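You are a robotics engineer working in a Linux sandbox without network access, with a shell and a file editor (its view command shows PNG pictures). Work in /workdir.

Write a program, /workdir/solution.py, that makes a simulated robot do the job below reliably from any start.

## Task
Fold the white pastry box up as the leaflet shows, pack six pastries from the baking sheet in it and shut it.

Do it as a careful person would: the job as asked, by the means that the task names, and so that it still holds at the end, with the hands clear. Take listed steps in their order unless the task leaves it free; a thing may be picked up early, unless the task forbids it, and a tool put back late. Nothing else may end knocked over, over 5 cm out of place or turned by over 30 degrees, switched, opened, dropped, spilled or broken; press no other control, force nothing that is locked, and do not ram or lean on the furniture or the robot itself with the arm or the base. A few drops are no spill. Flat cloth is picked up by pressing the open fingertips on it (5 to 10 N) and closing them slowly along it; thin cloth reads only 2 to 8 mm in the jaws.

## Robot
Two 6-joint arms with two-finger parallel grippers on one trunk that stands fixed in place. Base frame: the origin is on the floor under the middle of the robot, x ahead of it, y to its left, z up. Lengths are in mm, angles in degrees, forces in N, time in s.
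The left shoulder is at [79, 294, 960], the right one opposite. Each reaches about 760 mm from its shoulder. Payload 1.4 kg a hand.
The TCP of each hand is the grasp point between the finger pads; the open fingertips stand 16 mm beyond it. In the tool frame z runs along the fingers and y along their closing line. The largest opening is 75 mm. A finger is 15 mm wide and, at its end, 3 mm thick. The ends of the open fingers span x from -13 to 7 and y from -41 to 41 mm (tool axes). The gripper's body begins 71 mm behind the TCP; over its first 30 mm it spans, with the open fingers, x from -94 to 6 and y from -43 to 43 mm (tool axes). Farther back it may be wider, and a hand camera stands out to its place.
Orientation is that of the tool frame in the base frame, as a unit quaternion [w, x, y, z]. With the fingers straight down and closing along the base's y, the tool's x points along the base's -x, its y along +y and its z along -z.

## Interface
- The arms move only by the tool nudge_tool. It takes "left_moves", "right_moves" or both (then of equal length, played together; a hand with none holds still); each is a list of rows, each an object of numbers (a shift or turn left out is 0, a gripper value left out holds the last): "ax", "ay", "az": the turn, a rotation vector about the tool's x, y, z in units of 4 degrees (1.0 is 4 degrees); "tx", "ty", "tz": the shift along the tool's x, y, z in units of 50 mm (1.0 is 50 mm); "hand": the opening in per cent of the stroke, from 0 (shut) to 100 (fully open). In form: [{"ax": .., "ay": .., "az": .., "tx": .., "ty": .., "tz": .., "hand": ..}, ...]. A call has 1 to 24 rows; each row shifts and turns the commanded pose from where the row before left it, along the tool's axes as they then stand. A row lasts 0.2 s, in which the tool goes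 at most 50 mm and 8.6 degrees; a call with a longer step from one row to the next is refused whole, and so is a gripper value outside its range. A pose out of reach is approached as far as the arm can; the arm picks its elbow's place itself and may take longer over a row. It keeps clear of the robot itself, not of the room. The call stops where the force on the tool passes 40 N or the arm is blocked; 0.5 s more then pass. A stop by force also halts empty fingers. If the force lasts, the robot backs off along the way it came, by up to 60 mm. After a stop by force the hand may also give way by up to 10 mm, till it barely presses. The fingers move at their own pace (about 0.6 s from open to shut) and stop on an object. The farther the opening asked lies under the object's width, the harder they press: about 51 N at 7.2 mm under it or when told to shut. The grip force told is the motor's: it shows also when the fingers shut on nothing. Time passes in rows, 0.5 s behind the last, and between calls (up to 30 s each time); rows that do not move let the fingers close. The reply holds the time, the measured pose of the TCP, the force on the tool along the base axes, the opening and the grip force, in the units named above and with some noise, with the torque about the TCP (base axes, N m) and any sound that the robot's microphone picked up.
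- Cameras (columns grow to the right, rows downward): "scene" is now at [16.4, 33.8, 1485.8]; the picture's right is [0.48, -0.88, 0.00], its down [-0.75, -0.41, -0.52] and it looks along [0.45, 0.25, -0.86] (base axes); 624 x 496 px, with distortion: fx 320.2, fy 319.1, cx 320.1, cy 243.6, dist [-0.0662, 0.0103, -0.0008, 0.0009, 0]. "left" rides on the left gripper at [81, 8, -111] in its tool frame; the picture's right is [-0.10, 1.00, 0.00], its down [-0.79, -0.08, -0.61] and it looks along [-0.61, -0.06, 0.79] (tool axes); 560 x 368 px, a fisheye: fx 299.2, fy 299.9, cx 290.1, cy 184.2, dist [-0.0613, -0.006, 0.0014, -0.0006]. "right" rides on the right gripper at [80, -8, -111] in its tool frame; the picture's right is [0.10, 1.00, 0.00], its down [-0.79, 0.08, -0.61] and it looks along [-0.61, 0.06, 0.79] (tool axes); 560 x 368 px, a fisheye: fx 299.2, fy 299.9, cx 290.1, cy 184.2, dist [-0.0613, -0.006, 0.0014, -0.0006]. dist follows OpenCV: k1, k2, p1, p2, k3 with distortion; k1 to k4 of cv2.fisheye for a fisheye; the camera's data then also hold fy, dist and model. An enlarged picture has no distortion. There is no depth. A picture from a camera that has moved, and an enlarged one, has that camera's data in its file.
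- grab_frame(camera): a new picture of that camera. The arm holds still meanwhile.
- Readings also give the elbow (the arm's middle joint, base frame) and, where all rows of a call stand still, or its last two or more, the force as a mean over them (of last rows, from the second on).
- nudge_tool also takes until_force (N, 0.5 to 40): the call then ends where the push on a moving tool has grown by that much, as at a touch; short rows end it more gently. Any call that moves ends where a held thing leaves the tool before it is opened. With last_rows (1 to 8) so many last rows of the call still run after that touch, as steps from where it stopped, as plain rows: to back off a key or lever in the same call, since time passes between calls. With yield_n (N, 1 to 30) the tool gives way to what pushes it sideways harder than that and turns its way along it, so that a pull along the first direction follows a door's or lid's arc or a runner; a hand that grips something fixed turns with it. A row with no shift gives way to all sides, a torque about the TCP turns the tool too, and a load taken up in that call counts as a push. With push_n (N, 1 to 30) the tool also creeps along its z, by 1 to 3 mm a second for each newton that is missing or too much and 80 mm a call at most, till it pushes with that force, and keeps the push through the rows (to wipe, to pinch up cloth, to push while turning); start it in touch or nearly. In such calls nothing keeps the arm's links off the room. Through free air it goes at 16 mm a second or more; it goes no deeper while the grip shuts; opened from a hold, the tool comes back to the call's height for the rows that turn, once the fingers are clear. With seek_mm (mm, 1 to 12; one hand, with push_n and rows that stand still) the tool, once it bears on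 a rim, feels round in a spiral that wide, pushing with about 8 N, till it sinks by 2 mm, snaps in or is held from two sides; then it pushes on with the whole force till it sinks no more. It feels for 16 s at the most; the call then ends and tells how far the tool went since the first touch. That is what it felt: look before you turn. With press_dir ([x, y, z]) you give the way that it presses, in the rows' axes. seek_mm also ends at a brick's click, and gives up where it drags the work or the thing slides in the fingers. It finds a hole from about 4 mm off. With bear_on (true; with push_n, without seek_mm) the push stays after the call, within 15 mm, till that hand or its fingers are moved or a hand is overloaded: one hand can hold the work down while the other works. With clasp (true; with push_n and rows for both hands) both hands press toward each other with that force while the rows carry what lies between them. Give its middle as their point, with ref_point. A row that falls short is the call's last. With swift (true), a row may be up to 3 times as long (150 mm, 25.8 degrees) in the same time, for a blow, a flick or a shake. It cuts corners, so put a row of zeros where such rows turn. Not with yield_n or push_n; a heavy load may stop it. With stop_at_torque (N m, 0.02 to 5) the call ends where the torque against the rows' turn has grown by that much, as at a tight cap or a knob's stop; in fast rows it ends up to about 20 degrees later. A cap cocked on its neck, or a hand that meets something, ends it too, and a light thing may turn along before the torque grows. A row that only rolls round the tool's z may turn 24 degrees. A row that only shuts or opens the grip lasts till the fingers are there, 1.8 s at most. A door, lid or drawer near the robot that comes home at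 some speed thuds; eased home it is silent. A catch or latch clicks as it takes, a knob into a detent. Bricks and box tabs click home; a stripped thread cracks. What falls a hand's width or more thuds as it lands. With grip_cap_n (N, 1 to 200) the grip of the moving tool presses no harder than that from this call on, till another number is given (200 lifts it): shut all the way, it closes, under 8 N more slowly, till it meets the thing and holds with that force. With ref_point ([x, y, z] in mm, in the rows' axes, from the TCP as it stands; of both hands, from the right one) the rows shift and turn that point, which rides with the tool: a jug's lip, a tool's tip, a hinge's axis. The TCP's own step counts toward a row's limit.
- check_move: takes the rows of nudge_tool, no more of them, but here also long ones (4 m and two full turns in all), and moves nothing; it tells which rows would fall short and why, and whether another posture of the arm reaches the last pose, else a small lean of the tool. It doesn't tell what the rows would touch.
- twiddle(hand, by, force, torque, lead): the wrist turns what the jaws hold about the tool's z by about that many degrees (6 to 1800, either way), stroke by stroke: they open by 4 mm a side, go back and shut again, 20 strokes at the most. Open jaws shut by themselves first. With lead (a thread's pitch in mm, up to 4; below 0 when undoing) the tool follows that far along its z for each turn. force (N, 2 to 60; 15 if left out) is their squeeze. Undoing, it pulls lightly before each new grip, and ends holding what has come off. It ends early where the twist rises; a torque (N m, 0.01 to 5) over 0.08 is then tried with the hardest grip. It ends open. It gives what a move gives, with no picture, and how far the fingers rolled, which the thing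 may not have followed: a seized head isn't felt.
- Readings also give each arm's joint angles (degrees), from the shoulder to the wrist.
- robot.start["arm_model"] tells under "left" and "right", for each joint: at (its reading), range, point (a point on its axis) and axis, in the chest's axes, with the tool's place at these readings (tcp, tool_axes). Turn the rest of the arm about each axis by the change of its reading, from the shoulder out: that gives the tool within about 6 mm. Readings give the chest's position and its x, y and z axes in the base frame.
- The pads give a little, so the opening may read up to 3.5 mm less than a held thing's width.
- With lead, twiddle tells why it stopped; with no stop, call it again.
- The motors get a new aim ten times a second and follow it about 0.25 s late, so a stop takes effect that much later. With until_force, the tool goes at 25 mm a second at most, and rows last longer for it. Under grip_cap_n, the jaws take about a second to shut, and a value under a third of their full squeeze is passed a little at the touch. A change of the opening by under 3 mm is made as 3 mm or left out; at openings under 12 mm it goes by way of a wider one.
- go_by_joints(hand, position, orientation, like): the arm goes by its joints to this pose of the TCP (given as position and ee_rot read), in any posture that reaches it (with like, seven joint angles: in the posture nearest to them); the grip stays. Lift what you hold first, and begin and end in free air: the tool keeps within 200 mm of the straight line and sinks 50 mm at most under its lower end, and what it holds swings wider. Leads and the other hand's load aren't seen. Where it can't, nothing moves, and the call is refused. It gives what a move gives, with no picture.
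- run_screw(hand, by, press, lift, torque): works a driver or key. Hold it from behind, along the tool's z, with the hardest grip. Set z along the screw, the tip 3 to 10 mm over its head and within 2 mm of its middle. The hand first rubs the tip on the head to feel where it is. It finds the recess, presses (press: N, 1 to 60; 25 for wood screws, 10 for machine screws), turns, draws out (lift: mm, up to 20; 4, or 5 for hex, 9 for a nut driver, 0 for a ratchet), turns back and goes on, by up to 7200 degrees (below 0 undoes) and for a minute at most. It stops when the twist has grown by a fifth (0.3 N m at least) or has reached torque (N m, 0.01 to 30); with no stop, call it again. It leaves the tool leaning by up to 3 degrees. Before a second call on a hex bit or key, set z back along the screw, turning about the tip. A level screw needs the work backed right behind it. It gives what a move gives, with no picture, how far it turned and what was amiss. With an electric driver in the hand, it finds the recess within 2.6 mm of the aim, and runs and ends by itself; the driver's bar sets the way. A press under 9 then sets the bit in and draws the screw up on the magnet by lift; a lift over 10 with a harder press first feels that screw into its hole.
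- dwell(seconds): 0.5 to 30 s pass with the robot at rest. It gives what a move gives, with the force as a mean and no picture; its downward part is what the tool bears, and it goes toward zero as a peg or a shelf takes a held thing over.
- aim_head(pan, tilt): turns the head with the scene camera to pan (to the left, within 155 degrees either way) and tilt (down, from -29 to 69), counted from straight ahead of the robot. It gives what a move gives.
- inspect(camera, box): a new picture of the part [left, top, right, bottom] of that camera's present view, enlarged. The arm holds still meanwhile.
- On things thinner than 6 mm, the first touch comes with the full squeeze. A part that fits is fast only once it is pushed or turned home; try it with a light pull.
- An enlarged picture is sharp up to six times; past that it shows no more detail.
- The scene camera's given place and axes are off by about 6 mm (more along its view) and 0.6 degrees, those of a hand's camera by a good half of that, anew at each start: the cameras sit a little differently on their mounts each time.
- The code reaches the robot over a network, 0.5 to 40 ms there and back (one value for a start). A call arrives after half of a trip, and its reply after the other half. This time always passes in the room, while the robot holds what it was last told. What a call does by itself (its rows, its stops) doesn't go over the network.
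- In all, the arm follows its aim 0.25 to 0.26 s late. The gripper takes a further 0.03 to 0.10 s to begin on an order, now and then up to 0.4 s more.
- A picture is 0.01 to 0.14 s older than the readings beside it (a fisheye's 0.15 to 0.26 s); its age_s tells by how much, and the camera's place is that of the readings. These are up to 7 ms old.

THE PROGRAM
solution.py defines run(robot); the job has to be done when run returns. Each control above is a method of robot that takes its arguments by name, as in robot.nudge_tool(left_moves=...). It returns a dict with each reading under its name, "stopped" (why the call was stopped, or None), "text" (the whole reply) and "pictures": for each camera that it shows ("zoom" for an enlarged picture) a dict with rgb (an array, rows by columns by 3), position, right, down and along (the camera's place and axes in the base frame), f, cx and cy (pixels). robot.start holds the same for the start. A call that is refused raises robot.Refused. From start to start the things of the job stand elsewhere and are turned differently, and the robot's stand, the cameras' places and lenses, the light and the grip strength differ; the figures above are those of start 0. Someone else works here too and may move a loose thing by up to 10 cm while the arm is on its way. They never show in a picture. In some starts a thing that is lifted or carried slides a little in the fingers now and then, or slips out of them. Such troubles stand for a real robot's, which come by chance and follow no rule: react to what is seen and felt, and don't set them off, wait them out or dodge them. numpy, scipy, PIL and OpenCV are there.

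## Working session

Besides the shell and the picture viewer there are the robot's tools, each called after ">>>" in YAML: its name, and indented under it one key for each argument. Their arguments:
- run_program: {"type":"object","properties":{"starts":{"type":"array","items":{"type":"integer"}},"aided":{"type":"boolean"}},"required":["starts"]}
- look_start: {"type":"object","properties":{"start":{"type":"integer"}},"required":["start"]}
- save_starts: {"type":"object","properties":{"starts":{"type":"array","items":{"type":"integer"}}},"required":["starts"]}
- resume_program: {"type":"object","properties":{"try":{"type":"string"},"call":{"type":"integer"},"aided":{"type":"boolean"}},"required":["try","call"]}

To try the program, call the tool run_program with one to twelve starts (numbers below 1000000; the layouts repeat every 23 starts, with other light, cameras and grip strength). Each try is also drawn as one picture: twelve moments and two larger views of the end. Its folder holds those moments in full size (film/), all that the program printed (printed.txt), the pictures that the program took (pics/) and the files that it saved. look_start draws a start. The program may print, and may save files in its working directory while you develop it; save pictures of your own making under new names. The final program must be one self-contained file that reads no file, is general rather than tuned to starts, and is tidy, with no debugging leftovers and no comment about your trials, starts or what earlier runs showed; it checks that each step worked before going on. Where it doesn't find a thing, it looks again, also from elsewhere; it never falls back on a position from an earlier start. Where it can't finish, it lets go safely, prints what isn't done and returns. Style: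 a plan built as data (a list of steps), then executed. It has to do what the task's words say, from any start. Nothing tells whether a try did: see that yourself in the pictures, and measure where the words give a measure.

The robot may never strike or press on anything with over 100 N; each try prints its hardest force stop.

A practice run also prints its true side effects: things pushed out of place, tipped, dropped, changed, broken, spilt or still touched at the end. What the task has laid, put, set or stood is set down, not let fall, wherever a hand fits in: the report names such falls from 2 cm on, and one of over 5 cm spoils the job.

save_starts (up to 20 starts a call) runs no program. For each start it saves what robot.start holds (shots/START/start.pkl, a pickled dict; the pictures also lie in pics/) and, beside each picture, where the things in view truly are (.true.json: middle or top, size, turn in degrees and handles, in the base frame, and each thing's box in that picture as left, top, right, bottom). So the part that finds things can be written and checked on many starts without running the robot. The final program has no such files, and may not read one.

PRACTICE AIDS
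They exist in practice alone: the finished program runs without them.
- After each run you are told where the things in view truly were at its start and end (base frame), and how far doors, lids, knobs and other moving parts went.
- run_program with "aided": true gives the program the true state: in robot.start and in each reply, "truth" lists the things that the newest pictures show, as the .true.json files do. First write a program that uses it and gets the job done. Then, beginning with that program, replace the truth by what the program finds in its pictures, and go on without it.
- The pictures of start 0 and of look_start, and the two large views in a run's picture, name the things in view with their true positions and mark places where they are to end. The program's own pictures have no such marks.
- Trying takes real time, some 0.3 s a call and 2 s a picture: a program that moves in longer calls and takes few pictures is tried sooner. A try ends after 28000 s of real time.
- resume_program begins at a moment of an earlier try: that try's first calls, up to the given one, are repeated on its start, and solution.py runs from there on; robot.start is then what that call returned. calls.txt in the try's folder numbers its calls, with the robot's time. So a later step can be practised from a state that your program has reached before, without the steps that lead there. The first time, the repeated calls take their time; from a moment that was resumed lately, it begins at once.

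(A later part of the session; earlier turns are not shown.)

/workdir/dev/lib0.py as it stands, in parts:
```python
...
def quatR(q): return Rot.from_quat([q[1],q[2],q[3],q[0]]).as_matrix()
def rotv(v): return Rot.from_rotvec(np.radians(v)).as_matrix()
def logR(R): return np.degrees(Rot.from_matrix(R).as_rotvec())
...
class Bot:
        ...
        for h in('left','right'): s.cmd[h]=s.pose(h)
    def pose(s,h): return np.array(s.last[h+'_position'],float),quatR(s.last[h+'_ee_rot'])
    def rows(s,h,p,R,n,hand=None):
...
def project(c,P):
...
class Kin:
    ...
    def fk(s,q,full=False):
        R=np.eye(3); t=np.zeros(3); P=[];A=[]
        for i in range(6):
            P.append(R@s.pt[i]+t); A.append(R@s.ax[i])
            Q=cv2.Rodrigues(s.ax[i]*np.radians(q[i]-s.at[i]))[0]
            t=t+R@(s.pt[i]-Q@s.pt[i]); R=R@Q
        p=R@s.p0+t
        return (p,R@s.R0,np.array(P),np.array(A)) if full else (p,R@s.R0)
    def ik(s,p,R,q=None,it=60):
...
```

>>> run_program:
  starts: [14,9,20]
  aided: true

```text
start 14: the program ran to its end; ended at 178 s after 166 calls; force stops 0; side effects: none; picture: runs/014_start14/film.png
truly, at the start (base frame, mm): white pastry box middle [467.0, 156.0, 741.0], turned -84.0 degrees; pastry middle [574.0, -159.0, 753.0], turned -93.0 degrees; white pastry box inside top [469.0, 156.0, 743.0], turned -84.0 degrees; pastry middle [468.0, -189.0, 753.0], turned -143.0 degrees; pastry middle [430.0, -257.0, 753.0], turned 101.0 degrees; pastry middle [506.0, -121.0, 753.0], turned 125.0 degrees; pastry middle [498.0, -295.0, 753.0], turned -166.0 degrees; pastry middle [536.0, -227.0, 753.0], turned 95.0 degrees; white pastry box inner wall middle [320.0, 140.0, 741.0], turned to 0.0 degrees (shut 90.0, open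 0.0); white pastry box wall top middle [345.0, 142.0, 741.0], turned to -0.0 degrees (shut 90.0, open 0.0); white pastry box front wall middle [369.0, 145.0, 741.0], turned to -0.0 degrees (shut 90.0, open 0.0); white pastry box right front ear middle [381.0, 23.0, 741.0], turned to -0.0 degrees (shut 90.0, open 0.0); baking sheet middle [502.0, -208.0, 744.0], turned -119.0 degrees; white pastry box left front ear middle [354.0, 267.0, 741.0], turned to -0.0 degrees (shut 90.0, open 0.0); white pastry box right side middle [480.0, 33.0, 741.0], turned to 0.0 degrees (shut 90.0, open 0.0); white pastry box left side middle [454.0, 278.0, 741.0], turned to 0.0 degrees (shut 90.0, open 0.0)
truly, at the end (base frame, mm): white pastry box middle [467.0, 156.0, 741.0], turned -84.0 degrees; pastry middle [574.0, -159.0, 753.0], turned -93.0 degrees; white pastry box inside top [469.0, 156.0, 743.0], turned -84.0 degrees; pastry middle [468.0, -189.0, 753.0], turned -143.0 degrees; pastry middle [430.0, -257.0, 753.0], turned 101.0 degrees; pastry middle [506.0, -121.0, 753.0], turned 125.0 degrees; pastry middle [498.0, -295.0, 753.0], turned -166.0 degrees; pastry middle [536.0, -227.0, 753.0], turned 95.0 degrees; white pastry box left front ear middle [354.0, 267.0, 741.0], turned to -0.0 degrees (shut 90.0, open 0.0); white pastry box left side middle [454.0, 278.0, 741.0], turned to 0.0 degrees (shut 90.0, open 0.0); white pastry box inner wall middle [320.0, 140.0, 741.0], turned to 0.0 degrees (shut 90.0, open 0.0)
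truly, parts that move: white pastry box inner wall turns from 90 (shut) to 0 (open) degrees: 0 at the start, 0 to 0 on the way, 0 at the end; white pastry box wall top turns from 90 (shut) to 0 (open) degrees: -0 at the start, -0 to -0 on the way, -0 at the end; white pastry box front wall turns from 90 (shut) to 0 (open) degrees: -0 at the start, -0 to -0 on the way, -0 at the end; white pastry box right front ear turns from 90 (shut) to 0 (open) degrees: -0 at the start, -0 to -0 on the way, -0 at the end; white pastry box left front ear turns from 90 (shut) to 0 (open) degrees: -0 at the start, -0 to -0 on the way, -0 at the end; white pastry box right side turns from 90 (shut) to 0 (open) degrees: 0 at the start, 0 to 0 on the way, 0 at the end; white pastry box left side turns from 90 (shut) to 0 (open) degrees: 0 at the start, 0 to 0 on the way, 0 at the end; white pastry box right back ear turns from 90 (shut) to 0 (open) degrees: 0 at the start, 0 to 0 on the way, 0 at the end

start 9: the program ran to its end; ended at 177 s after 166 calls; force stops 0; side effects: none; picture: runs/014_start9/film.png
truly, at the start (base frame, mm): white pastry box middle [436.0, 98.0, 741.0], turned -72.0 degrees; pastry middle [448.0, -270.0, 753.0], turned -116.0 degrees; white pastry box inside top [437.0, 99.0, 743.0], turned -72.0 degrees; pastry middle [445.0, -348.0, 753.0], turned 129.0 degrees; pastry middle [526.0, -272.0, 753.0], turned 122.0 degrees; pastry middle [450.0, -192.0, 753.0], turned 153.0 degrees; pastry middle [528.0, -195.0, 753.0], turned -65.0 degrees; pastry middle [523.0, -350.0, 753.0], turned -138.0 degrees; white pastry box inner wall middle [295.0, 54.0, 741.0], turned to -0.0 degrees (shut 90.0, open 0.0); white pastry box wall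 top middle [318.0, 61.0, 741.0], turned to -0.0 degrees (shut 90.0, open 0.0); white pastry box front wall middle [342.0, 69.0, 741.0], turned to -0.0 degrees (shut 90.0, open 0.0); white pastry box right front ear middle [377.0, -49.0, 741.0], turned to -0.0 degrees (shut 90.0, open 0.0); white pastry box left front ear middle [303.0, 185.0, 741.0], turned to 0.0 degrees (shut 90.0, open 0.0); white pastry box right side middle [473.0, -19.0, 741.0], turned to 0.0 degrees (shut 90.0, open 0.0); white pastry box left side middle [399.0, 216.0, 741.0], turned to 0.0 degrees (shut 90.0, open 0.0); white pastry box back wall middle [529.0, 128.0, 741.0], turned to -0.0 degrees (shut 90.0, open 0.0)
truly, at the end (base frame, mm): white pastry box middle [436.0, 98.0, 741.0], turned -72.0 degrees; pastry middle [448.0, -270.0, 753.0], turned -116.0 degrees; white pastry box inside top [437.0, 99.0, 743.0], turned -72.0 degrees; pastry middle [445.0, -348.0, 753.0], turned 129.0 degrees; pastry middle [526.0, -272.0, 753.0], turned 122.0 degrees; pastry middle [450.0, -192.0, 753.0], turned 153.0 degrees; pastry middle [528.0, -195.0, 753.0], turned -65.0 degrees; pastry middle [523.0, -350.0, 753.0], turned -138.0 degrees; white pastry box left front ear middle [303.0, 185.0, 741.0], turned to 0.0 degrees (shut 90.0, open 0.0); baking sheet middle [487.0, -271.0, 744.0], turned -92.0 degrees; white pastry box left side middle [399.0, 216.0, 741.0], turned to 0.0 degrees (shut 90.0, open 0.0); white pastry box left back ear middle [492.0, 245.0, 741.0], turned to 0.0 degrees (shut 90.0, open 0.0)
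truly, parts that move: white pastry box inner wall turns from 90 (shut) to 0 (open) degrees: -0 at the start, -0 to -0 on the way, -0 at the end; white pastry box wall top turns from 90 (shut) to 0 (open) degrees: -0 at the start, -0 to -0 on the way, -0 at the end; white pastry box front wall turns from 90 (shut) to 0 (open) degrees: -0 at the start, -0 to -0 on the way, -0 at the end; white pastry box right front ear turns from 90 (shut) to 0 (open) degrees: -0 at the start, -0 to -0 on the way, -0 at the end; white pastry box left front ear turns from 90 (shut) to 0 (open) degrees: 0 at the start, 0 to 0 on the way, 0 at the end; white pastry box right side turns from 90 (shut) to 0 (open) degrees: 0 at the start, 0 to 0 on the way, 0 at the end; white pastry box left side turns from 90 (shut) to 0 (open) degrees: 0 at the start, 0 to 0 on the way, 0 at the end; white pastry box back wall turns from 90 (shut) to 0 (open) degrees: -0 at the start, -0 to -0 on the way, -0 at the end

start 20: the program ran to its end; ended at 181 s after 166 calls; force stops 0; side effects: none; picture: runs/014_start20/film.png
truly, at the start (base frame, mm): white pastry box middle [400.0, 192.0, 741.0], turned -70.0 degrees; pastry middle [473.0, -276.0, 753.0], turned -50.0 degrees; white pastry box inside top [402.0, 192.0, 743.0], turned -70.0 degrees; pastry middle [435.0, -173.0, 753.0], turned -81.0 degrees; pastry middle [539.0, -135.0, 753.0], turned -74.0 degrees; pastry middle [468.0, -102.0, 753.0], turned 19.0 degrees; pastry middle [402.0, -243.0, 753.0], turned 92.0 degrees; pastry middle [506.0, -205.0, 753.0], turned 41.0 degrees; white pastry box inner wall middle [261.0, 142.0, 741.0], turned to -0.0 degrees (shut 90.0, open 0.0); white pastry box wall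 top middle [284.0, 150.0, 741.0], turned to -0.0 degrees (shut 90.0, open 0.0); white pastry box front wall middle [307.0, 159.0, 741.0], turned to -0.0 degrees (shut 90.0, open 0.0); white pastry box right front ear middle [347.0, 42.0, 741.0], turned to 0.0 degrees (shut 90.0, open 0.0); white pastry box right side middle [441.0, 76.0, 741.0], turned to 0.0 degrees (shut 90.0, open 0.0); white pastry box left front ear middle [264.0, 274.0, 741.0], turned to -0.0 degrees (shut 90.0, open 0.0); white pastry box left side middle [359.0, 308.0, 741.0], turned to 0.0 degrees (shut 90.0, open 0.0); white pastry box back wall middle [493.0, 225.0, 741.0], turned to -0.0 degrees (shut 90.0, open 0.0)
truly, at the end (base frame, mm): white pastry box middle [400.0, 192.0, 741.0], turned -70.0 degrees; pastry middle [473.0, -276.0, 753.0], turned -50.0 degrees; white pastry box inside top [402.0, 192.0, 743.0], turned -70.0 degrees; pastry middle [435.0, -173.0, 753.0], turned -81.0 degrees; pastry middle [539.0, -135.0, 753.0], turned -74.0 degrees; pastry middle [468.0, -102.0, 753.0], turned 19.0 degrees; pastry middle [402.0, -243.0, 753.0], turned 92.0 degrees; pastry middle [506.0, -205.0, 753.0], turned 41.0 degrees; white pastry box left side middle [359.0, 308.0, 741.0], turned to 0.0 degrees (shut 90.0, open 0.0); white pastry box left front ear middle [264.0, 274.0, 741.0], turned to -0.0 degrees (shut 90.0, open 0.0); white pastry box left back ear middle [451.0, 340.0, 741.0], turned to 0.0 degrees (shut 90.0, open 0.0); white pastry box left lid wing middle [545.0, 364.0, 741.0], turned to 0.0 degrees (shut 90.0, open 0.0); white pastry box front wall middle [307.0, 159.0, 741.0], turned to -0.0 degrees (shut 90.0, open 0.0); white pastry box wall top middle [284.0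, 150.0, 741.0], turned to -0.0 degrees (shut 90.0, open 0.0)
truly, parts that move: white pastry box inner wall turns from 90 (shut) to 0 (open) degrees: -0 at the start, -0 to -0 on the way, -0 at the end; white pastry box wall top turns from 90 (shut) to 0 (open) degrees: -0 at the start, -0 to -0 on the way, -0 at the end; white pastry box front wall turns from 90 (shut) to 0 (open) degrees: -0 at the start, -0 to -0 on the way, -0 at the end; white pastry box right front ear turns from 90 (shut) to 0 (open) degrees: 0 at the start, 0 to 0 on the way, 0 at the end; white pastry box right side turns from 90 (shut) to 0 (open) degrees: 0 at the start, 0 to 0 on the way, 0 at the end; white pastry box left front ear turns from 90 (shut) to 0 (open) degrees: -0 at the start, -0 to -0 on the way, -0 at the end; white pastry box left side turns from 90 (shut) to 0 (open) degrees: 0 at the start, 0 to 0 on the way, 0 at the end; white pastry box back wall turns from 90 (shut) to 0 (open) degrees: -0 at the start, -0 to -0 on the way, -0 at the end
```

```bash
cd /workdir/dev; cat > vis0.py <<'E'
from lib0 import *
T=2.8
def mirror(P): return [(-u,v) for u,v in P[::-1]]
def sym(P): return P+mirror(P)
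# name: parent, hinge point, direction away from the parent, outline
PANELS={'base':(None,None,None,sym([(101.5,-76.7),(101.5,76.7)]))}
def both(name,parent,hp,d,poly):
    PANELS['right '+name]=(parent.replace('*','right'),hp,d,poly)
    PANELS['left '+name]=(parent.replace('*','left'),(-hp[0],hp[1]),(-d[0],d[1]),mirror(poly))
both('side','base',(101.5,0),(1,0),[(101.5,-73.3),(144.6,-73.3),(144.6,73.3),(101.5,73.3)])
both('front ear','* side',(124,-73.3),(0,-1),[(105.3,-73.3),(105.3,-128.5),(133.5,-128.5),(143,-109),(143,-73.3)])
both('back ear','* side',(124,73.3),(0,1),[(105.3,73.3),(143,73.3),(143,104),(133,123.6),(105.3,123.6)])
PANELS['front wall']=('base',(0,-76.7),(0,-1),sym([(103,-119.7),(103,-76.7)]))
PANELS['wall top']=('front wall',(0,-119.7),(0,-1),sym([(99.2,-126.6),(99.2,-119.7)]))
PANELS['inner wall']=('wall top',(0,-126.6),(0,-1),sym([(38,-166.8),(40,-169.7),(71,-169.7),(73,-166.8),(96.3,-166.8),(99,-126.6)]))
PANELS['back wall']=('base',(0,76.7),(0,1),sym([(101.7,76.7),(101.7,119.9)]))
PANELS['lid']=('back wall',(0,119.9),(0,1),sym([(97.4,119.9),(97.4,263)]))
both('lid wing','lid',(97.3,191),(1,0),[(97.3,126.3),(104,129),(112,135.5),(120,144),(126.5,153.5),(132.5,164.5),(132.5,243),(97.3,256)])
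PANELS['lid flap']=('lid',(0,263),(0,1),sym([(93,263),(81,298)]))
def flat_edges(step=5):
    polys=[np.array(p[3],float) for p in PANELS.values()]
    P=[];N=[]
    def seg(a,b,test=True):
        a=np.array(a,float);b=np.array(b,float);L=np.linalg.norm(b-a); n=np.array([b[1]-a[1],a[0]-b[0]])/L
        if L<6: return
        k=max(1,int(L/step))
        for t in (np.arange(k)+.5)/k:
            x=a+(b-a)*(1.5+t*(L-3))/L
            if test and any(cv2.pointPolygonTest(q.astype(np.float32),tuple(x+n*1.0),False)>0 for q in polys): continue
            P.append([*x,T]);N.append([*n,0])
    for q in polys:
        for i in range(len(q)): seg(q[i],q[(i+1)%len(q)])
    for u in(-56.4,56.4):
        q=[(u-18.5,-72.3),(u-18.5,-67.4),(u+18.5,-67.4),(u+18.5,-72.3)]
        for i in range(4): seg(q[i],q[(i+1)%4],False)
    return np.array(P),np.array(N)
EP,EN=flat_edges()
def hand_hulls(gap):
    g=gap/2; H=[]
    for s in(1,-1):
        H.append([(x,s*(g+y),z) for x,y,z in[(6,0,16),(-5,0,16),(6,2.5,16),(-5,2.5,16),(6,6,-12),(-28,6,-12),(-28,0,-12)]])
        H.append([(x,s*(g+y),z) for x,y,z in[(6,0,-12),(6,6,-12),(-28,6,-12),(-28,0,-12),(6,25,-55),(6,0,-65),(-65,25,-52),(-90,25,-65),(-90,0,-65),(6,25,-65)]])
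    H.append([(x,y,z) for x in(-94,8) for y in(-45,45) for z in(-64,-100)])
    return [np.array(h,float) for h in H]
def dense(h):
    i,j=np.triu_indices(len(h),1)
    return np.vstack([h]+[h[i]*t+h[j]*(1-t) for t in(.25,.5,.75)])
def own_mask(c,p,R,gap,grow=9):
    m=np.zeros(c['rgb'].shape[:2],np.uint8)
    for h in hand_hulls(gap):
        cv2.fillConvexPoly(m,cv2.convexHull(np.round(project(c,dense(h)@R.T+p)).astype(np.int32)),1)
    return cv2.dilate(m,np.ones((2*grow+1,)*2,np.uint8))
def moved(c,d,pivot=None):
    Q=cv2.Rodrigues(np.radians(d[3:6]))[0]; pv=c['position'] if pivot is None else pivot
    return dict(c,position=pv+Q@(c['position']-pv)+d[:3],right=Q@c['right'],down=Q@c['down'],along=Q@c['along'])
def find_edges(I,mask,uv,n,rng):
    s=np.arange(-rng-1,rng+1.01,.5); X=(uv[:,None]+s[None,:,None]*n[:,None]).astype(np.float32)
    tang=np.stack([-n[:,1],n[:,0]],-1).astype(np.float32)[:,None]
    prof=sum(cv2.remap(I,*(X+k*tang).transpose(2,0,1).copy(),cv2.INTER_LINEAR,borderMode=cv2.BORDER_REPLICATE) for k in(-1.5,0,1.5))/3
    bad=cv2.remap(mask,X[...,0].copy(),X[...,1].copy(),cv2.INTER_NEAREST,borderValue=1)[:,2:-2]>0
    g=(prof[:,:-4]-prof[:,4:])/(prof[:,:-4]+prof[:,4:]+20); ga=prof[:,:-4]-prof[:,4:]; g[bad]=0; s=s[2:-2]
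    k=np.argmax(ga*(g>.06)*np.exp(-.5*(s/rng)**2),1); i=np.arange(len(k)); k=np.clip(k,1,len(s)-2)
    a,b,c=ga[i,k-1],ga[i,k],ga[i,k+1]; fr=np.clip((a-c)/(2*np.minimum(a-2*b+c,-1e-6)),-1,1)
    return s[k]+.5*fr,(g[i,k]>.06)&~bad[:,len(s)//2]
def fit_cam(c,mask,o,yaw,sig,d=None,rngs=(28,20,14,9,5,3,2,2)):
    B=rotv([0,0,yaw]); P=EP@B.T+o; N=EN@B.T
    I=cv2.GaussianBlur(c['rgb'][...,2].astype(np.float32),(0,0),.6); d=np.zeros(6) if d is None else d; sig=np.array(sig,float)
    for rng in rngs:
        cc=moved(c,d); uv=project(cc,P); t=project(cc,P+np.cross([0,0,1],N))-uv
        n=np.stack([-t[:,1],t[:,0]],-1); n/=np.linalg.norm(n,axis=1)[:,None]; n*=np.sign(((project(cc,P+N)-uv)*n).sum(1))[:,None]
        r,ok=find_edges(I,mask,uv,n,rng)
        J=np.stack([((project(moved(c,d+e*.01),P)-uv)*n).sum(1)/.01 for e in np.eye(6)],1)[ok]; r=r[ok]
        x=np.zeros(6); w=np.ones(len(r))
        for sc in (rng/2,rng/4,rng/6,rng/8):
            w=1/(1+((r-J@x)/max(sc,.4))**2)**1.5/max(sc,.7)**2/3
            H=J.T@(J*w[:,None])+np.diag(sig**-2); x=np.linalg.solve(H,J.T@(w*r)-d/sig**2)
        d=d+x; res=r-J@x
    return d,H,int((np.abs(res)<1).sum()),int(ok.sum())
def draw(c,P,col=(255,0,0),im=None):
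    im=c['rgb'].copy() if im is None else im
    for x in project(c,P):
        if np.all(np.abs(x)<5000): cv2.circle(im,(int(x[0]*16),int(x[1]*16)),12,col,-1,cv2.LINE_AA,4)
    return im
E
cat > v4.py <<'E'
from vis0 import *
TR={14:([467,156,740.],-84),9:([436,98,740.],-72),20:([400,192,740.],-70)}
res={};ims=[]
for s,(o,yaw) in TR.items():
    out,st=pickle.load(open(f'../runs/014_start{s}/cal.pkl','rb')); o=np.array(o); res[s]=([],st)
    for k,e in enumerate(out):
        c=e[1]
        if k<2: m=np.zeros(c['rgb'].shape[:2],np.uint8); sig=[6]*3+[.6]*3
        else: h=e[0]; r=e[2]; m=own_mask(c,np.array(r[h+'_position']),quatR(r[h+'_ee_rot']),75); sig=[10]*3+[4]*3
        d,H,good,n=fit_cam(c,m,o,yaw,sig)
        if k<2 or (s==14 and k%3==0): print(s,e[0],d,good,n,np.sqrt(np.diag(np.linalg.inv(H))))
        if k>=2: res[s][0].append((e[0],{a:b for a,b in c.items() if a!='rgb'},e[2],e[3],d,H,good,n))
        if s==14 and k>=2 and k%6==0:
            P=EP@rotv([0,0,yaw]).T+o; im=draw(moved(c,d),P,(255,0,0)); im[m>0]//=2; ims.append(im)
pickle.dump(res,open('calfit.pkl','wb'))
cv2.imwrite('/tmp/m.png',np.vstack([np.hstack(ims[:3]),np.hstack(ims[3:6])])[...,::-1])
E
python3 v4.py
```

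```text
14 scene [11.8  3.  -4.8  0.2 -0.8 -0. ] 366 372 [2.  3.6 2.6 0.3 0.2 0.1]
14 zoom [14.7  2.4 -4.9  0.3 -0.7 -0. ] 372 380 [0.8 1.9 1.1 0.1 0.1 0. ]
14 left [ 7.1  9.2  3.8  2.5  2.1 -0.4] 217 217 [0.3 0.9 0.5 0.2 0.1 0.1]
14 left [ 4.7  2.7  4.5 -0.1  2.6 -0.7] 166 169 [0.7 0.6 0.9 0.2 0.2 0.1]
14 left [ 4.7  3.2  4.9 -0.1  2.8 -0.8] 200 205 [0.7 0.8 0.8 0.2 0.2 0.1]
14 left [ 5.1  5.3  3.3  2.1  2.7 -0.2] 198 198 [0.5 1.  0.6 0.2 0.1 0.1]
14 left [ 6.   5.4  5.6  0.2  2.5 -0.3] 181 186 [0.8 0.9 0.7 0.2 0.2 0.1]
14 left [ 3.   4.5  2.5  1.   3.2 -0.5] 193 198 [0.7 1.  0.4 0.2 0.1 0.1]
14 left [ 6.8  4.5  2.1  0.1  1.8 -0.3] 224 232 [0.6 0.5 0.5 0.1 0.1 0.1]
14 left [ 4.7  7.2  0.9  1.6  2.5 -0.3] 128 134 [1.1 1.2 0.5 0.2 0.2 0.2]
14 left [ 3.4  5.   3.9  0.8  2.7 -0.7] 184 188 [0.6 0.9 0.9 0.2 0.1 0.1]
14 right [ 1.9 -2.3  1.8 -1.9  2.4 -2.2] 175 183 [1.3 1.  1.3 0.2 0.2 0.2]
14 right [ 6.1 -5.2 -3.8 -1.8  2.1 -1.6] 231 240 [0.4 0.5 1.1 0.2 0.1 0.1]
14 right [ 6.6 -0.3 -1.7 -2.1  1.5 -2.1] 75 75 [5.  4.8 4.4 1.  1.2 0.4]
14 right [ 9.3 -4.7  0.4 -1.1  2.3 -1.9] 223 226 [0.9 0.8 1.5 0.2 0.2 0.1]
14 right [ 7.9 -2.7  1.3 -0.7  2.4 -1.8] 148 148 [1.  0.7 1.4 0.3 0.3 0.1]
14 right [ 8.5 -5.6  2.2 -1.9  3.  -1.7] 129 136 [0.9 0.7 1.5 0.2 0.2 0.2]
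14 right [ 6.8 -3.3  4.4 -0.   3.5 -1.6] 212 226 [1.2 0.9 1.9 0.2 0.2 0.2]
14 right [ 1.6 -3.   3.2 -1.9  2.8 -1.8] 125 125 [1.3 2.2 2.3 0.4 0.2 0.3]
9 scene [ 1.1 -2.   3.2 -0.1  0.   0.4] 380 384 [2.6 3.9 2.6 0.3 0.2 0.1]
9 zoom [ 3.4 -2.6  3.8 -0.1  0.1  0.5] 389 391 [1.2 2.2 1.  0.2 0.1 0. ]
20 scene [ 2.2  1.3  5.7  0.1 -0.1  0.9] 355 362 [2.6 3.9 2.5 0.3 0.2 0.1]
20 zoom [ 2.9  2.9  7.6  0.  -0.1  1. ] 383 391 [1.1 2.1 1.  0.2 0.1 0. ]
```

View /tmp/m.png

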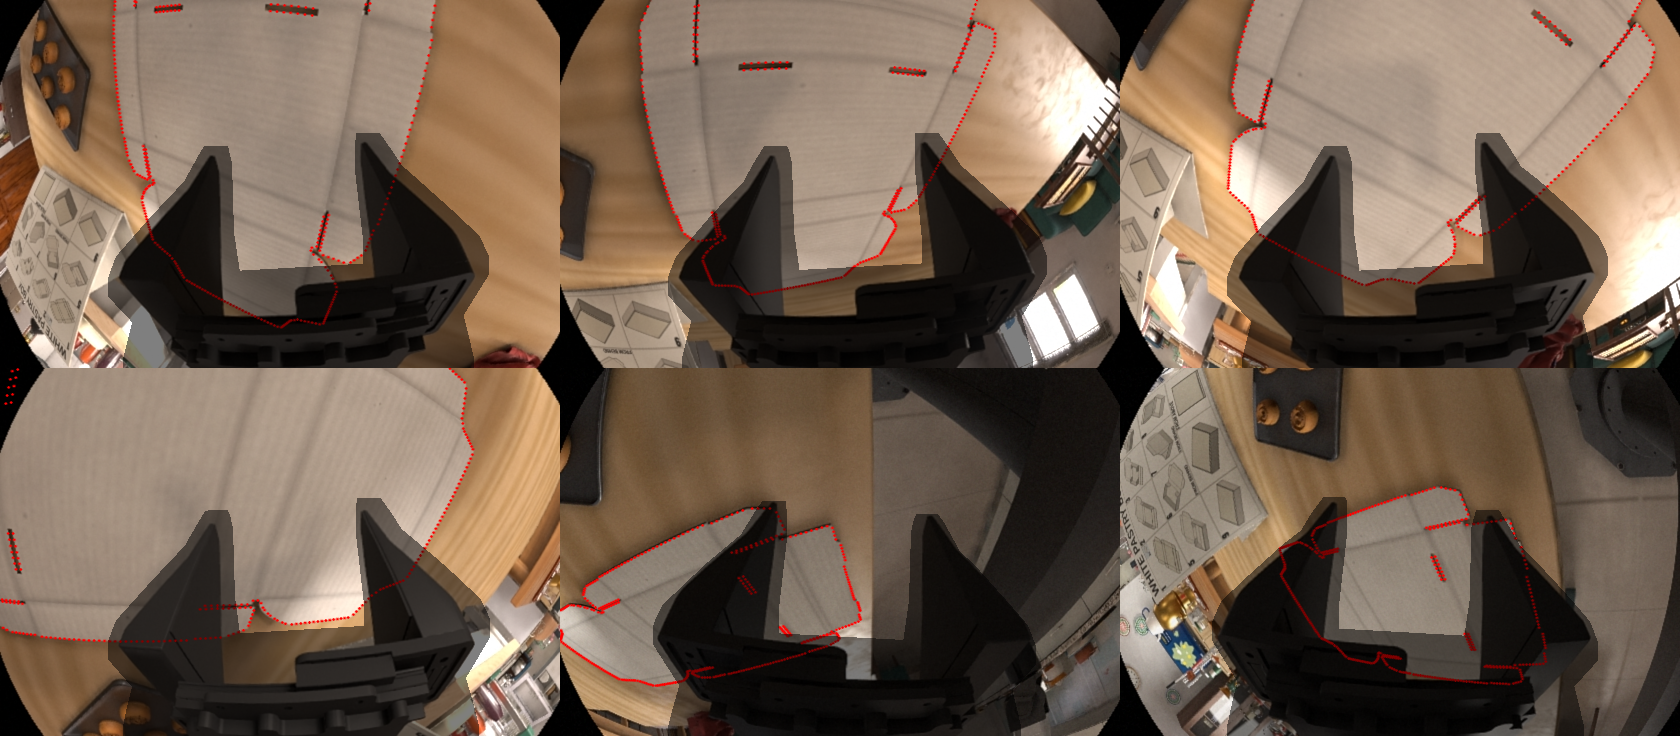

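```bash
cd /workdir/dev; cat > v5.py <<'E'
from vis0 import *
from scipy.optimize import least_squares
res=pickle.load(open('calfit.pkl','rb'))
TR={14:([467,156,740.],-84),9:([436,98,740.],-72),20:([400,192,740.],-70)}
np.set_printoptions(precision=2)
def grav(p,R,P,A):
    ms=[(1,1.47,(P[1]+P[2])/2),(2,.98,(P[2]+P[3])/2),(3,.47,P[4]),(4,.4,P[5]),(5,.6,p+R@[-44,0,-90]),(5,.1,p+R@[81,0,-111])]
    return np.array([sum(m*9.81e-3*np.cross(c-P[j],[0,0,-1])@A[j] for k,m,c in ms if k>=j) for j in range(6)])
for s,(rows,st) in res.items():
    o=np.array(TR[s][0]); K={h:Kin(st,h) for h in('left','right')}
    D=[]
    for h,c,r,cmd,d,H,good,n in rows:
        if good<100 or good<.85*n: continue
        q=np.array(r[h+'_joint angles'])[[0,1,3,4,5,6]]; pm=np.array(r[h+'_position']); Rm=quatR(r[h+'_ee_rot'])
        q,_=K[h].ik(pm,Rm,q); p,R,P,A=K[h].fk(q,True); g=grav(p,R,P,A); qc,_=K[h].ik(*cmd,q)
        cp=c['position']; Jj=np.vstack([np.cross(A,cp-P).T*np.pi/180,A.T])
        Jm=np.block([[R,np.zeros((3,3))],[np.zeros((3,3)),R]])
        Jb=np.zeros((6,3)); Jb[0,0]=Jb[1,1]=1; Jb[:3,2]=np.cross([0,0,1],cp-o)*np.pi/180; Jb[5,2]=1
        Cv=np.linalg.inv(H)+np.diag([.3]*3+[.08]*3)**2
        tip=p+R@[0,0,16]; Jt=np.c_[np.eye(3),np.cross(np.eye(3),tip-cp).T*np.pi/180]
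        D.append((h,Jj,Jm,Jb,g,d,np.linalg.cholesky(np.linalg.inv(Cv)).T,Jt,qc-q))
    for name,feats in(('offs',lambda g,e:[np.ones(6)]),('offs+flex',lambda g,e:[np.ones(6),g]),('o+f+bl',lambda g,e:[np.ones(6),g,np.tanh(g/.03)]),('o+f+bl+dir',lambda g,e:[np.ones(6),g,np.tanh(g/.03),np.sign(e)])):
        nf=len(feats(np.ones(6),np.ones(6))); npar=6*nf+6; A_=[];b_=[];M=[]
        for h,Jj,Jm,Jb,g,d,L,Jt,e in D:
            X=np.hstack([Jj*f for f in feats(g,e)]+[Jm]); Z=np.zeros_like(X)
            X=np.hstack([X,Z,Jb] if h=='left' else [Z,X,Jb]); M.append(X); A_.append(L@X); b_.append(L@d)
        pr=np.r_[np.tile(np.r_[[2]*6*nf,3,3,3,.35,.35,.35],2),.3,.3,.3]
        x=np.linalg.lstsq(np.vstack(A_+[np.diag(1/pr)]),np.r_[np.concatenate(b_),0*pr],rcond=None)[0]
        chi=np.array([np.linalg.norm(a@x-b)**2/6 for a,b in zip(A_,b_)])
        te=np.array([dd[7]@(X@x-dd[5]) for X,dd in zip(M,D)])
        print(s,name,len(D),'chi',np.median(chi).round(2),chi.mean().round(2),'tip rms',te.std(0))
        if name in('o+f+bl+dir',):
            print(x[:npar].reshape(-1,6));print(x[npar:2*npar].reshape(-1,6),x[-3:])
print(np.array([d[4] for d in D]).mean(0),np.array([d[4] for d in D]).std(0))
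E
python3 v5.py
```

```text
14 offs 50 chi 3.62 4.59 tip rms [1.41 1.52 1.04]
14 offs+flex 50 chi 2.73 3.23 tip rms [0.77 1.44 1.02]
14 o+f+bl 50 chi 2.43 3.09 tip rms [0.74 1.43 1.  ]
14 o+f+bl+dir 50 chi 1.91 2.36 tip rms [0.65 1.24 1.  ]
[[-0.44  1.16 -1.45  3.38 -0.3  -1.1 ]
 [ 0.   -0.06  0.08  0.73 -0.41 -1.35]
 [ 0.    1.16 -1.45  0.07 -0.06 -0.05]
 [-0.2  -0.03  0.07  0.09  0.   -0.03]
 [ 1.33  0.49 -0.47 -0.43 -0.04  0.02]]
[[-1.24  0.18  0.08  0.9  -0.37  1.02]
 [ 0.    0.01 -0.08  0.81 -0.88 -0.02]
 [-0.    0.18  0.08  0.16  0.19  0.19]
 [ 0.03  0.18 -0.08  0.9  -0.37  0.1 ]
 [-4.19  0.61  0.76 -0.02  0.05  0.07]] [4.02 0.54 0.11]
9 offs 51 chi 2.38 2.74 tip rms [1.06 1.13 0.86]
9 offs+flex 51 chi 1.56 2.08 tip rms [0.78 1.08 0.84]
9 o+f+bl 51 chi 1.37 1.93 tip rms [0.73 1.07 0.87]
9 o+f+bl+dir 51 chi 1.23 1.78 tip rms [0.7  1.01 0.88]
[[-0.32 -0.25 -0.11 -0.43 -0.91 -1.51]
 [-0.    0.02  0.18  0.31  0.3  -0.46]
 [-0.   -0.25 -0.11  0.07  0.01 -0.02]
 [-0.08 -0.02  0.02  0.03  0.01 -0.02]
 [ 4.4   2.17 -0.67 -0.19 -0.39  0.03]]
[[-0.73 -0.15  0.04  1.45 -1.11 -0.24]
 [ 0.    0.07 -0.    0.33  0.3  -1.38]
 [ 0.   -0.15  0.04  0.36 -0.01  0.18]
 [-0.73 -0.15 -0.04 -0.19 -0.03  0.  ]
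 [-4.52 -3.36  1.11  0.09  0.41  0.1 ]] [2.24 0.89 0.79]
20 offs 49 chi 2.93 3.36 tip rms [1.4  1.24 1.06]
20 offs+flex 49 chi 2.01 2.58 tip rms [1.1  1.2  1.06]
20 o+f+bl 49 chi 2.08 2.53 tip rms [1.1  1.2  1.05]
20 o+f+bl+dir 49 chi 1.65 2.28 tip rms [1.09 1.04 1.06]
[[-0.53 -0.95  0.5  -2.98 -1.78  1.47]
 [-0.    0.08  0.27 -0.31  0.63  0.77]
 [-0.   -0.95  0.5   0.11  0.01  0.03]
 [-0.12 -0.01 -0.02 -0.03  0.01  0.04]
 [-4.66  1.01  2.19  0.14 -0.08 -0.12]]
[[-0.4   0.07  0.24 -0.07  0.7   3.25]
 [-0.    0.01 -0.1   0.72 -0.24 -0.31]
 [ 0.    0.07  0.24  1.08  0.07  0.16]
 [-0.4   0.07 -0.24 -0.07  0.7   0.07]
 [-0.51  0.6  -3.18  0.03 -0.29  0.1 ]] [-0.49  2.22  0.83]
[ 0.    9.11  4.87  0.37  0.08 -0.02] [0.   1.47 0.42 0.33 0.2  0.04]
```

```bash
cd /workdir/dev; cat > v6.py <<'E'
from vis0 import *
np.set_printoptions(precision=2)
ims=[]
for s in (14,9,20):
    out,st=pickle.load(open(f'../runs/014_start{s}/cal.pkl','rb')); K={h:Kin(st,h) for h in('left','right')}
    for hh in('left','right'):
        E=[];Dq=[];prev=None
        for h,c,r,cmd in [e for e in out[2:] if e[0]==hh]:
            q=np.array(r[h+'_joint angles'])[[0,1,3,4,5,6]]; pm=np.array(r[h+'_position']); Rm=quatR(r[h+'_ee_rot'])
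            q,_=K[h].ik(pm,Rm,q); qc,_=K[h].ik(*cmd,q)
            if prev is not None: E.append(qc-q); Dq.append(q-prev)
            prev=q
        E=np.array(E);Dq=np.array(Dq)
        print(s,hh,'mean',np.median(E,0),'along',np.median(E*np.sign(Dq),0),'mad',np.median(np.abs(E),0),'max',np.abs(E).max(0))
        Rc=np.c_[c['right'],c['down'],c['along']]
        print('    mount',Rm.T@(c['position']-pm),logR(Rm.T@Rc),c['f'],c['cx'],c['cy'],c['rgb'].shape)
        h,c,r,cmd=[e for e in out[2:] if e[0]==hh][1]; pm=np.array(r[h+'_position']); Rm=quatR(r[h+'_ee_rot'])
        for sg in(-1,1):
            u=project(c,pm+Rm@[6,sg*37.5,16])[0]; x,y=np.round(u).astype(int)
            im=cv2.resize(c['rgb'][y-20:y+30,x-20:x+20],None,fx=6,fy=6,interpolation=cv2.INTER_CUBIC); im=(255*(im/255.)**.6).astype(np.uint8); cv2.circle(im,(int((u[0]-x+20.5)*6),int((u[1]-y+20.5)*6)),3,(255,0,0),-1); ims.append(im)
cv2.imwrite('/tmp/m.png',np.vstack([np.hstack(ims[:6]),np.hstack(ims[6:])])[...,::-1])
E
python3 v6.py
```

```text
14 left mean [-0.06  0.09  0.15 -0.   -0.05  0.15] along [0.21 0.39 0.46 0.45 0.27 0.26] mad [0.21 0.46 0.58 0.45 0.29 0.26] max [0.52 1.17 1.88 1.23 0.68 0.73]
    mount [  80.34    7.46 -111.7 ] [-28.21 -31.51  91.5 ] 299.2 290.1 184.2 (368, 560, 3)
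14 right mean [  4.44  22.22 -35.38   9.96   1.39  -0.79] along [  0.72  21.7  -27.32   4.13   1.13  -0.24] mad [ 4.44 22.22 35.38  9.96  1.39  1.54] max [ 9.34 35.32 64.54 26.2   2.93  7.02]
    mount [  80.62   -8.03 -110.16] [-30.6  -27.72  81.09] 299.2 290.1 184.2 (368, 560, 3)
9 left mean [ 0.02 -0.02  0.3  -0.06  0.09  0.24] along [0.18 0.48 0.31 0.18 0.21 0.38] mad [0.18 0.5  0.5  0.34 0.21 0.38] max [0.72 0.92 1.26 0.9  1.11 0.71]
    mount [  80.11    6.87 -111.  ] [-28.59 -31.4   91.69] 299.2 290.1 184.2 (368, 560, 3)
9 right mean [ 1.28  5.12 -7.54  1.71  0.58 -0.22] along [ 0.65 -4.1  -6.12  0.5   0.37  0.46] mad [1.28 5.12 7.54 1.71 0.58 0.65] max [ 2.03 10.54 20.35  8.94  0.89  1.94]
    mount [  80.56   -8.46 -110.01] [-30.65 -27.51  81.06] 299.2 290.1 184.2 (368, 560, 3)
20 left mean [ 0.02 -0.08  0.15 -0.05 -0.06  0.02] along [0.17 0.42 0.15 0.16 0.24 0.29] mad [0.19 0.43 0.26 0.16 0.26 0.29] max [0.46 0.84 1.14 0.84 0.66 0.72]
    mount [  78.97    7.86 -111.  ] [-28.44 -31.44  91.72] 299.2 290.1 184.2 (368, 560, 3)
20 right mean [  4.33  18.76 -30.     7.7    1.64  -0.17] along [  2.15 -15.26 -24.02   3.43   1.42   1.02] mad [ 4.33 18.76 30.    7.7   1.64  1.04] max [ 8.07 32.74 61.84 26.62  2.92  5.6 ]
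    mount [  80.16   -7.39 -110.73] [-30.41 -27.7   81.03] 299.2 290.1 184.2 (368, 560, 3)
```

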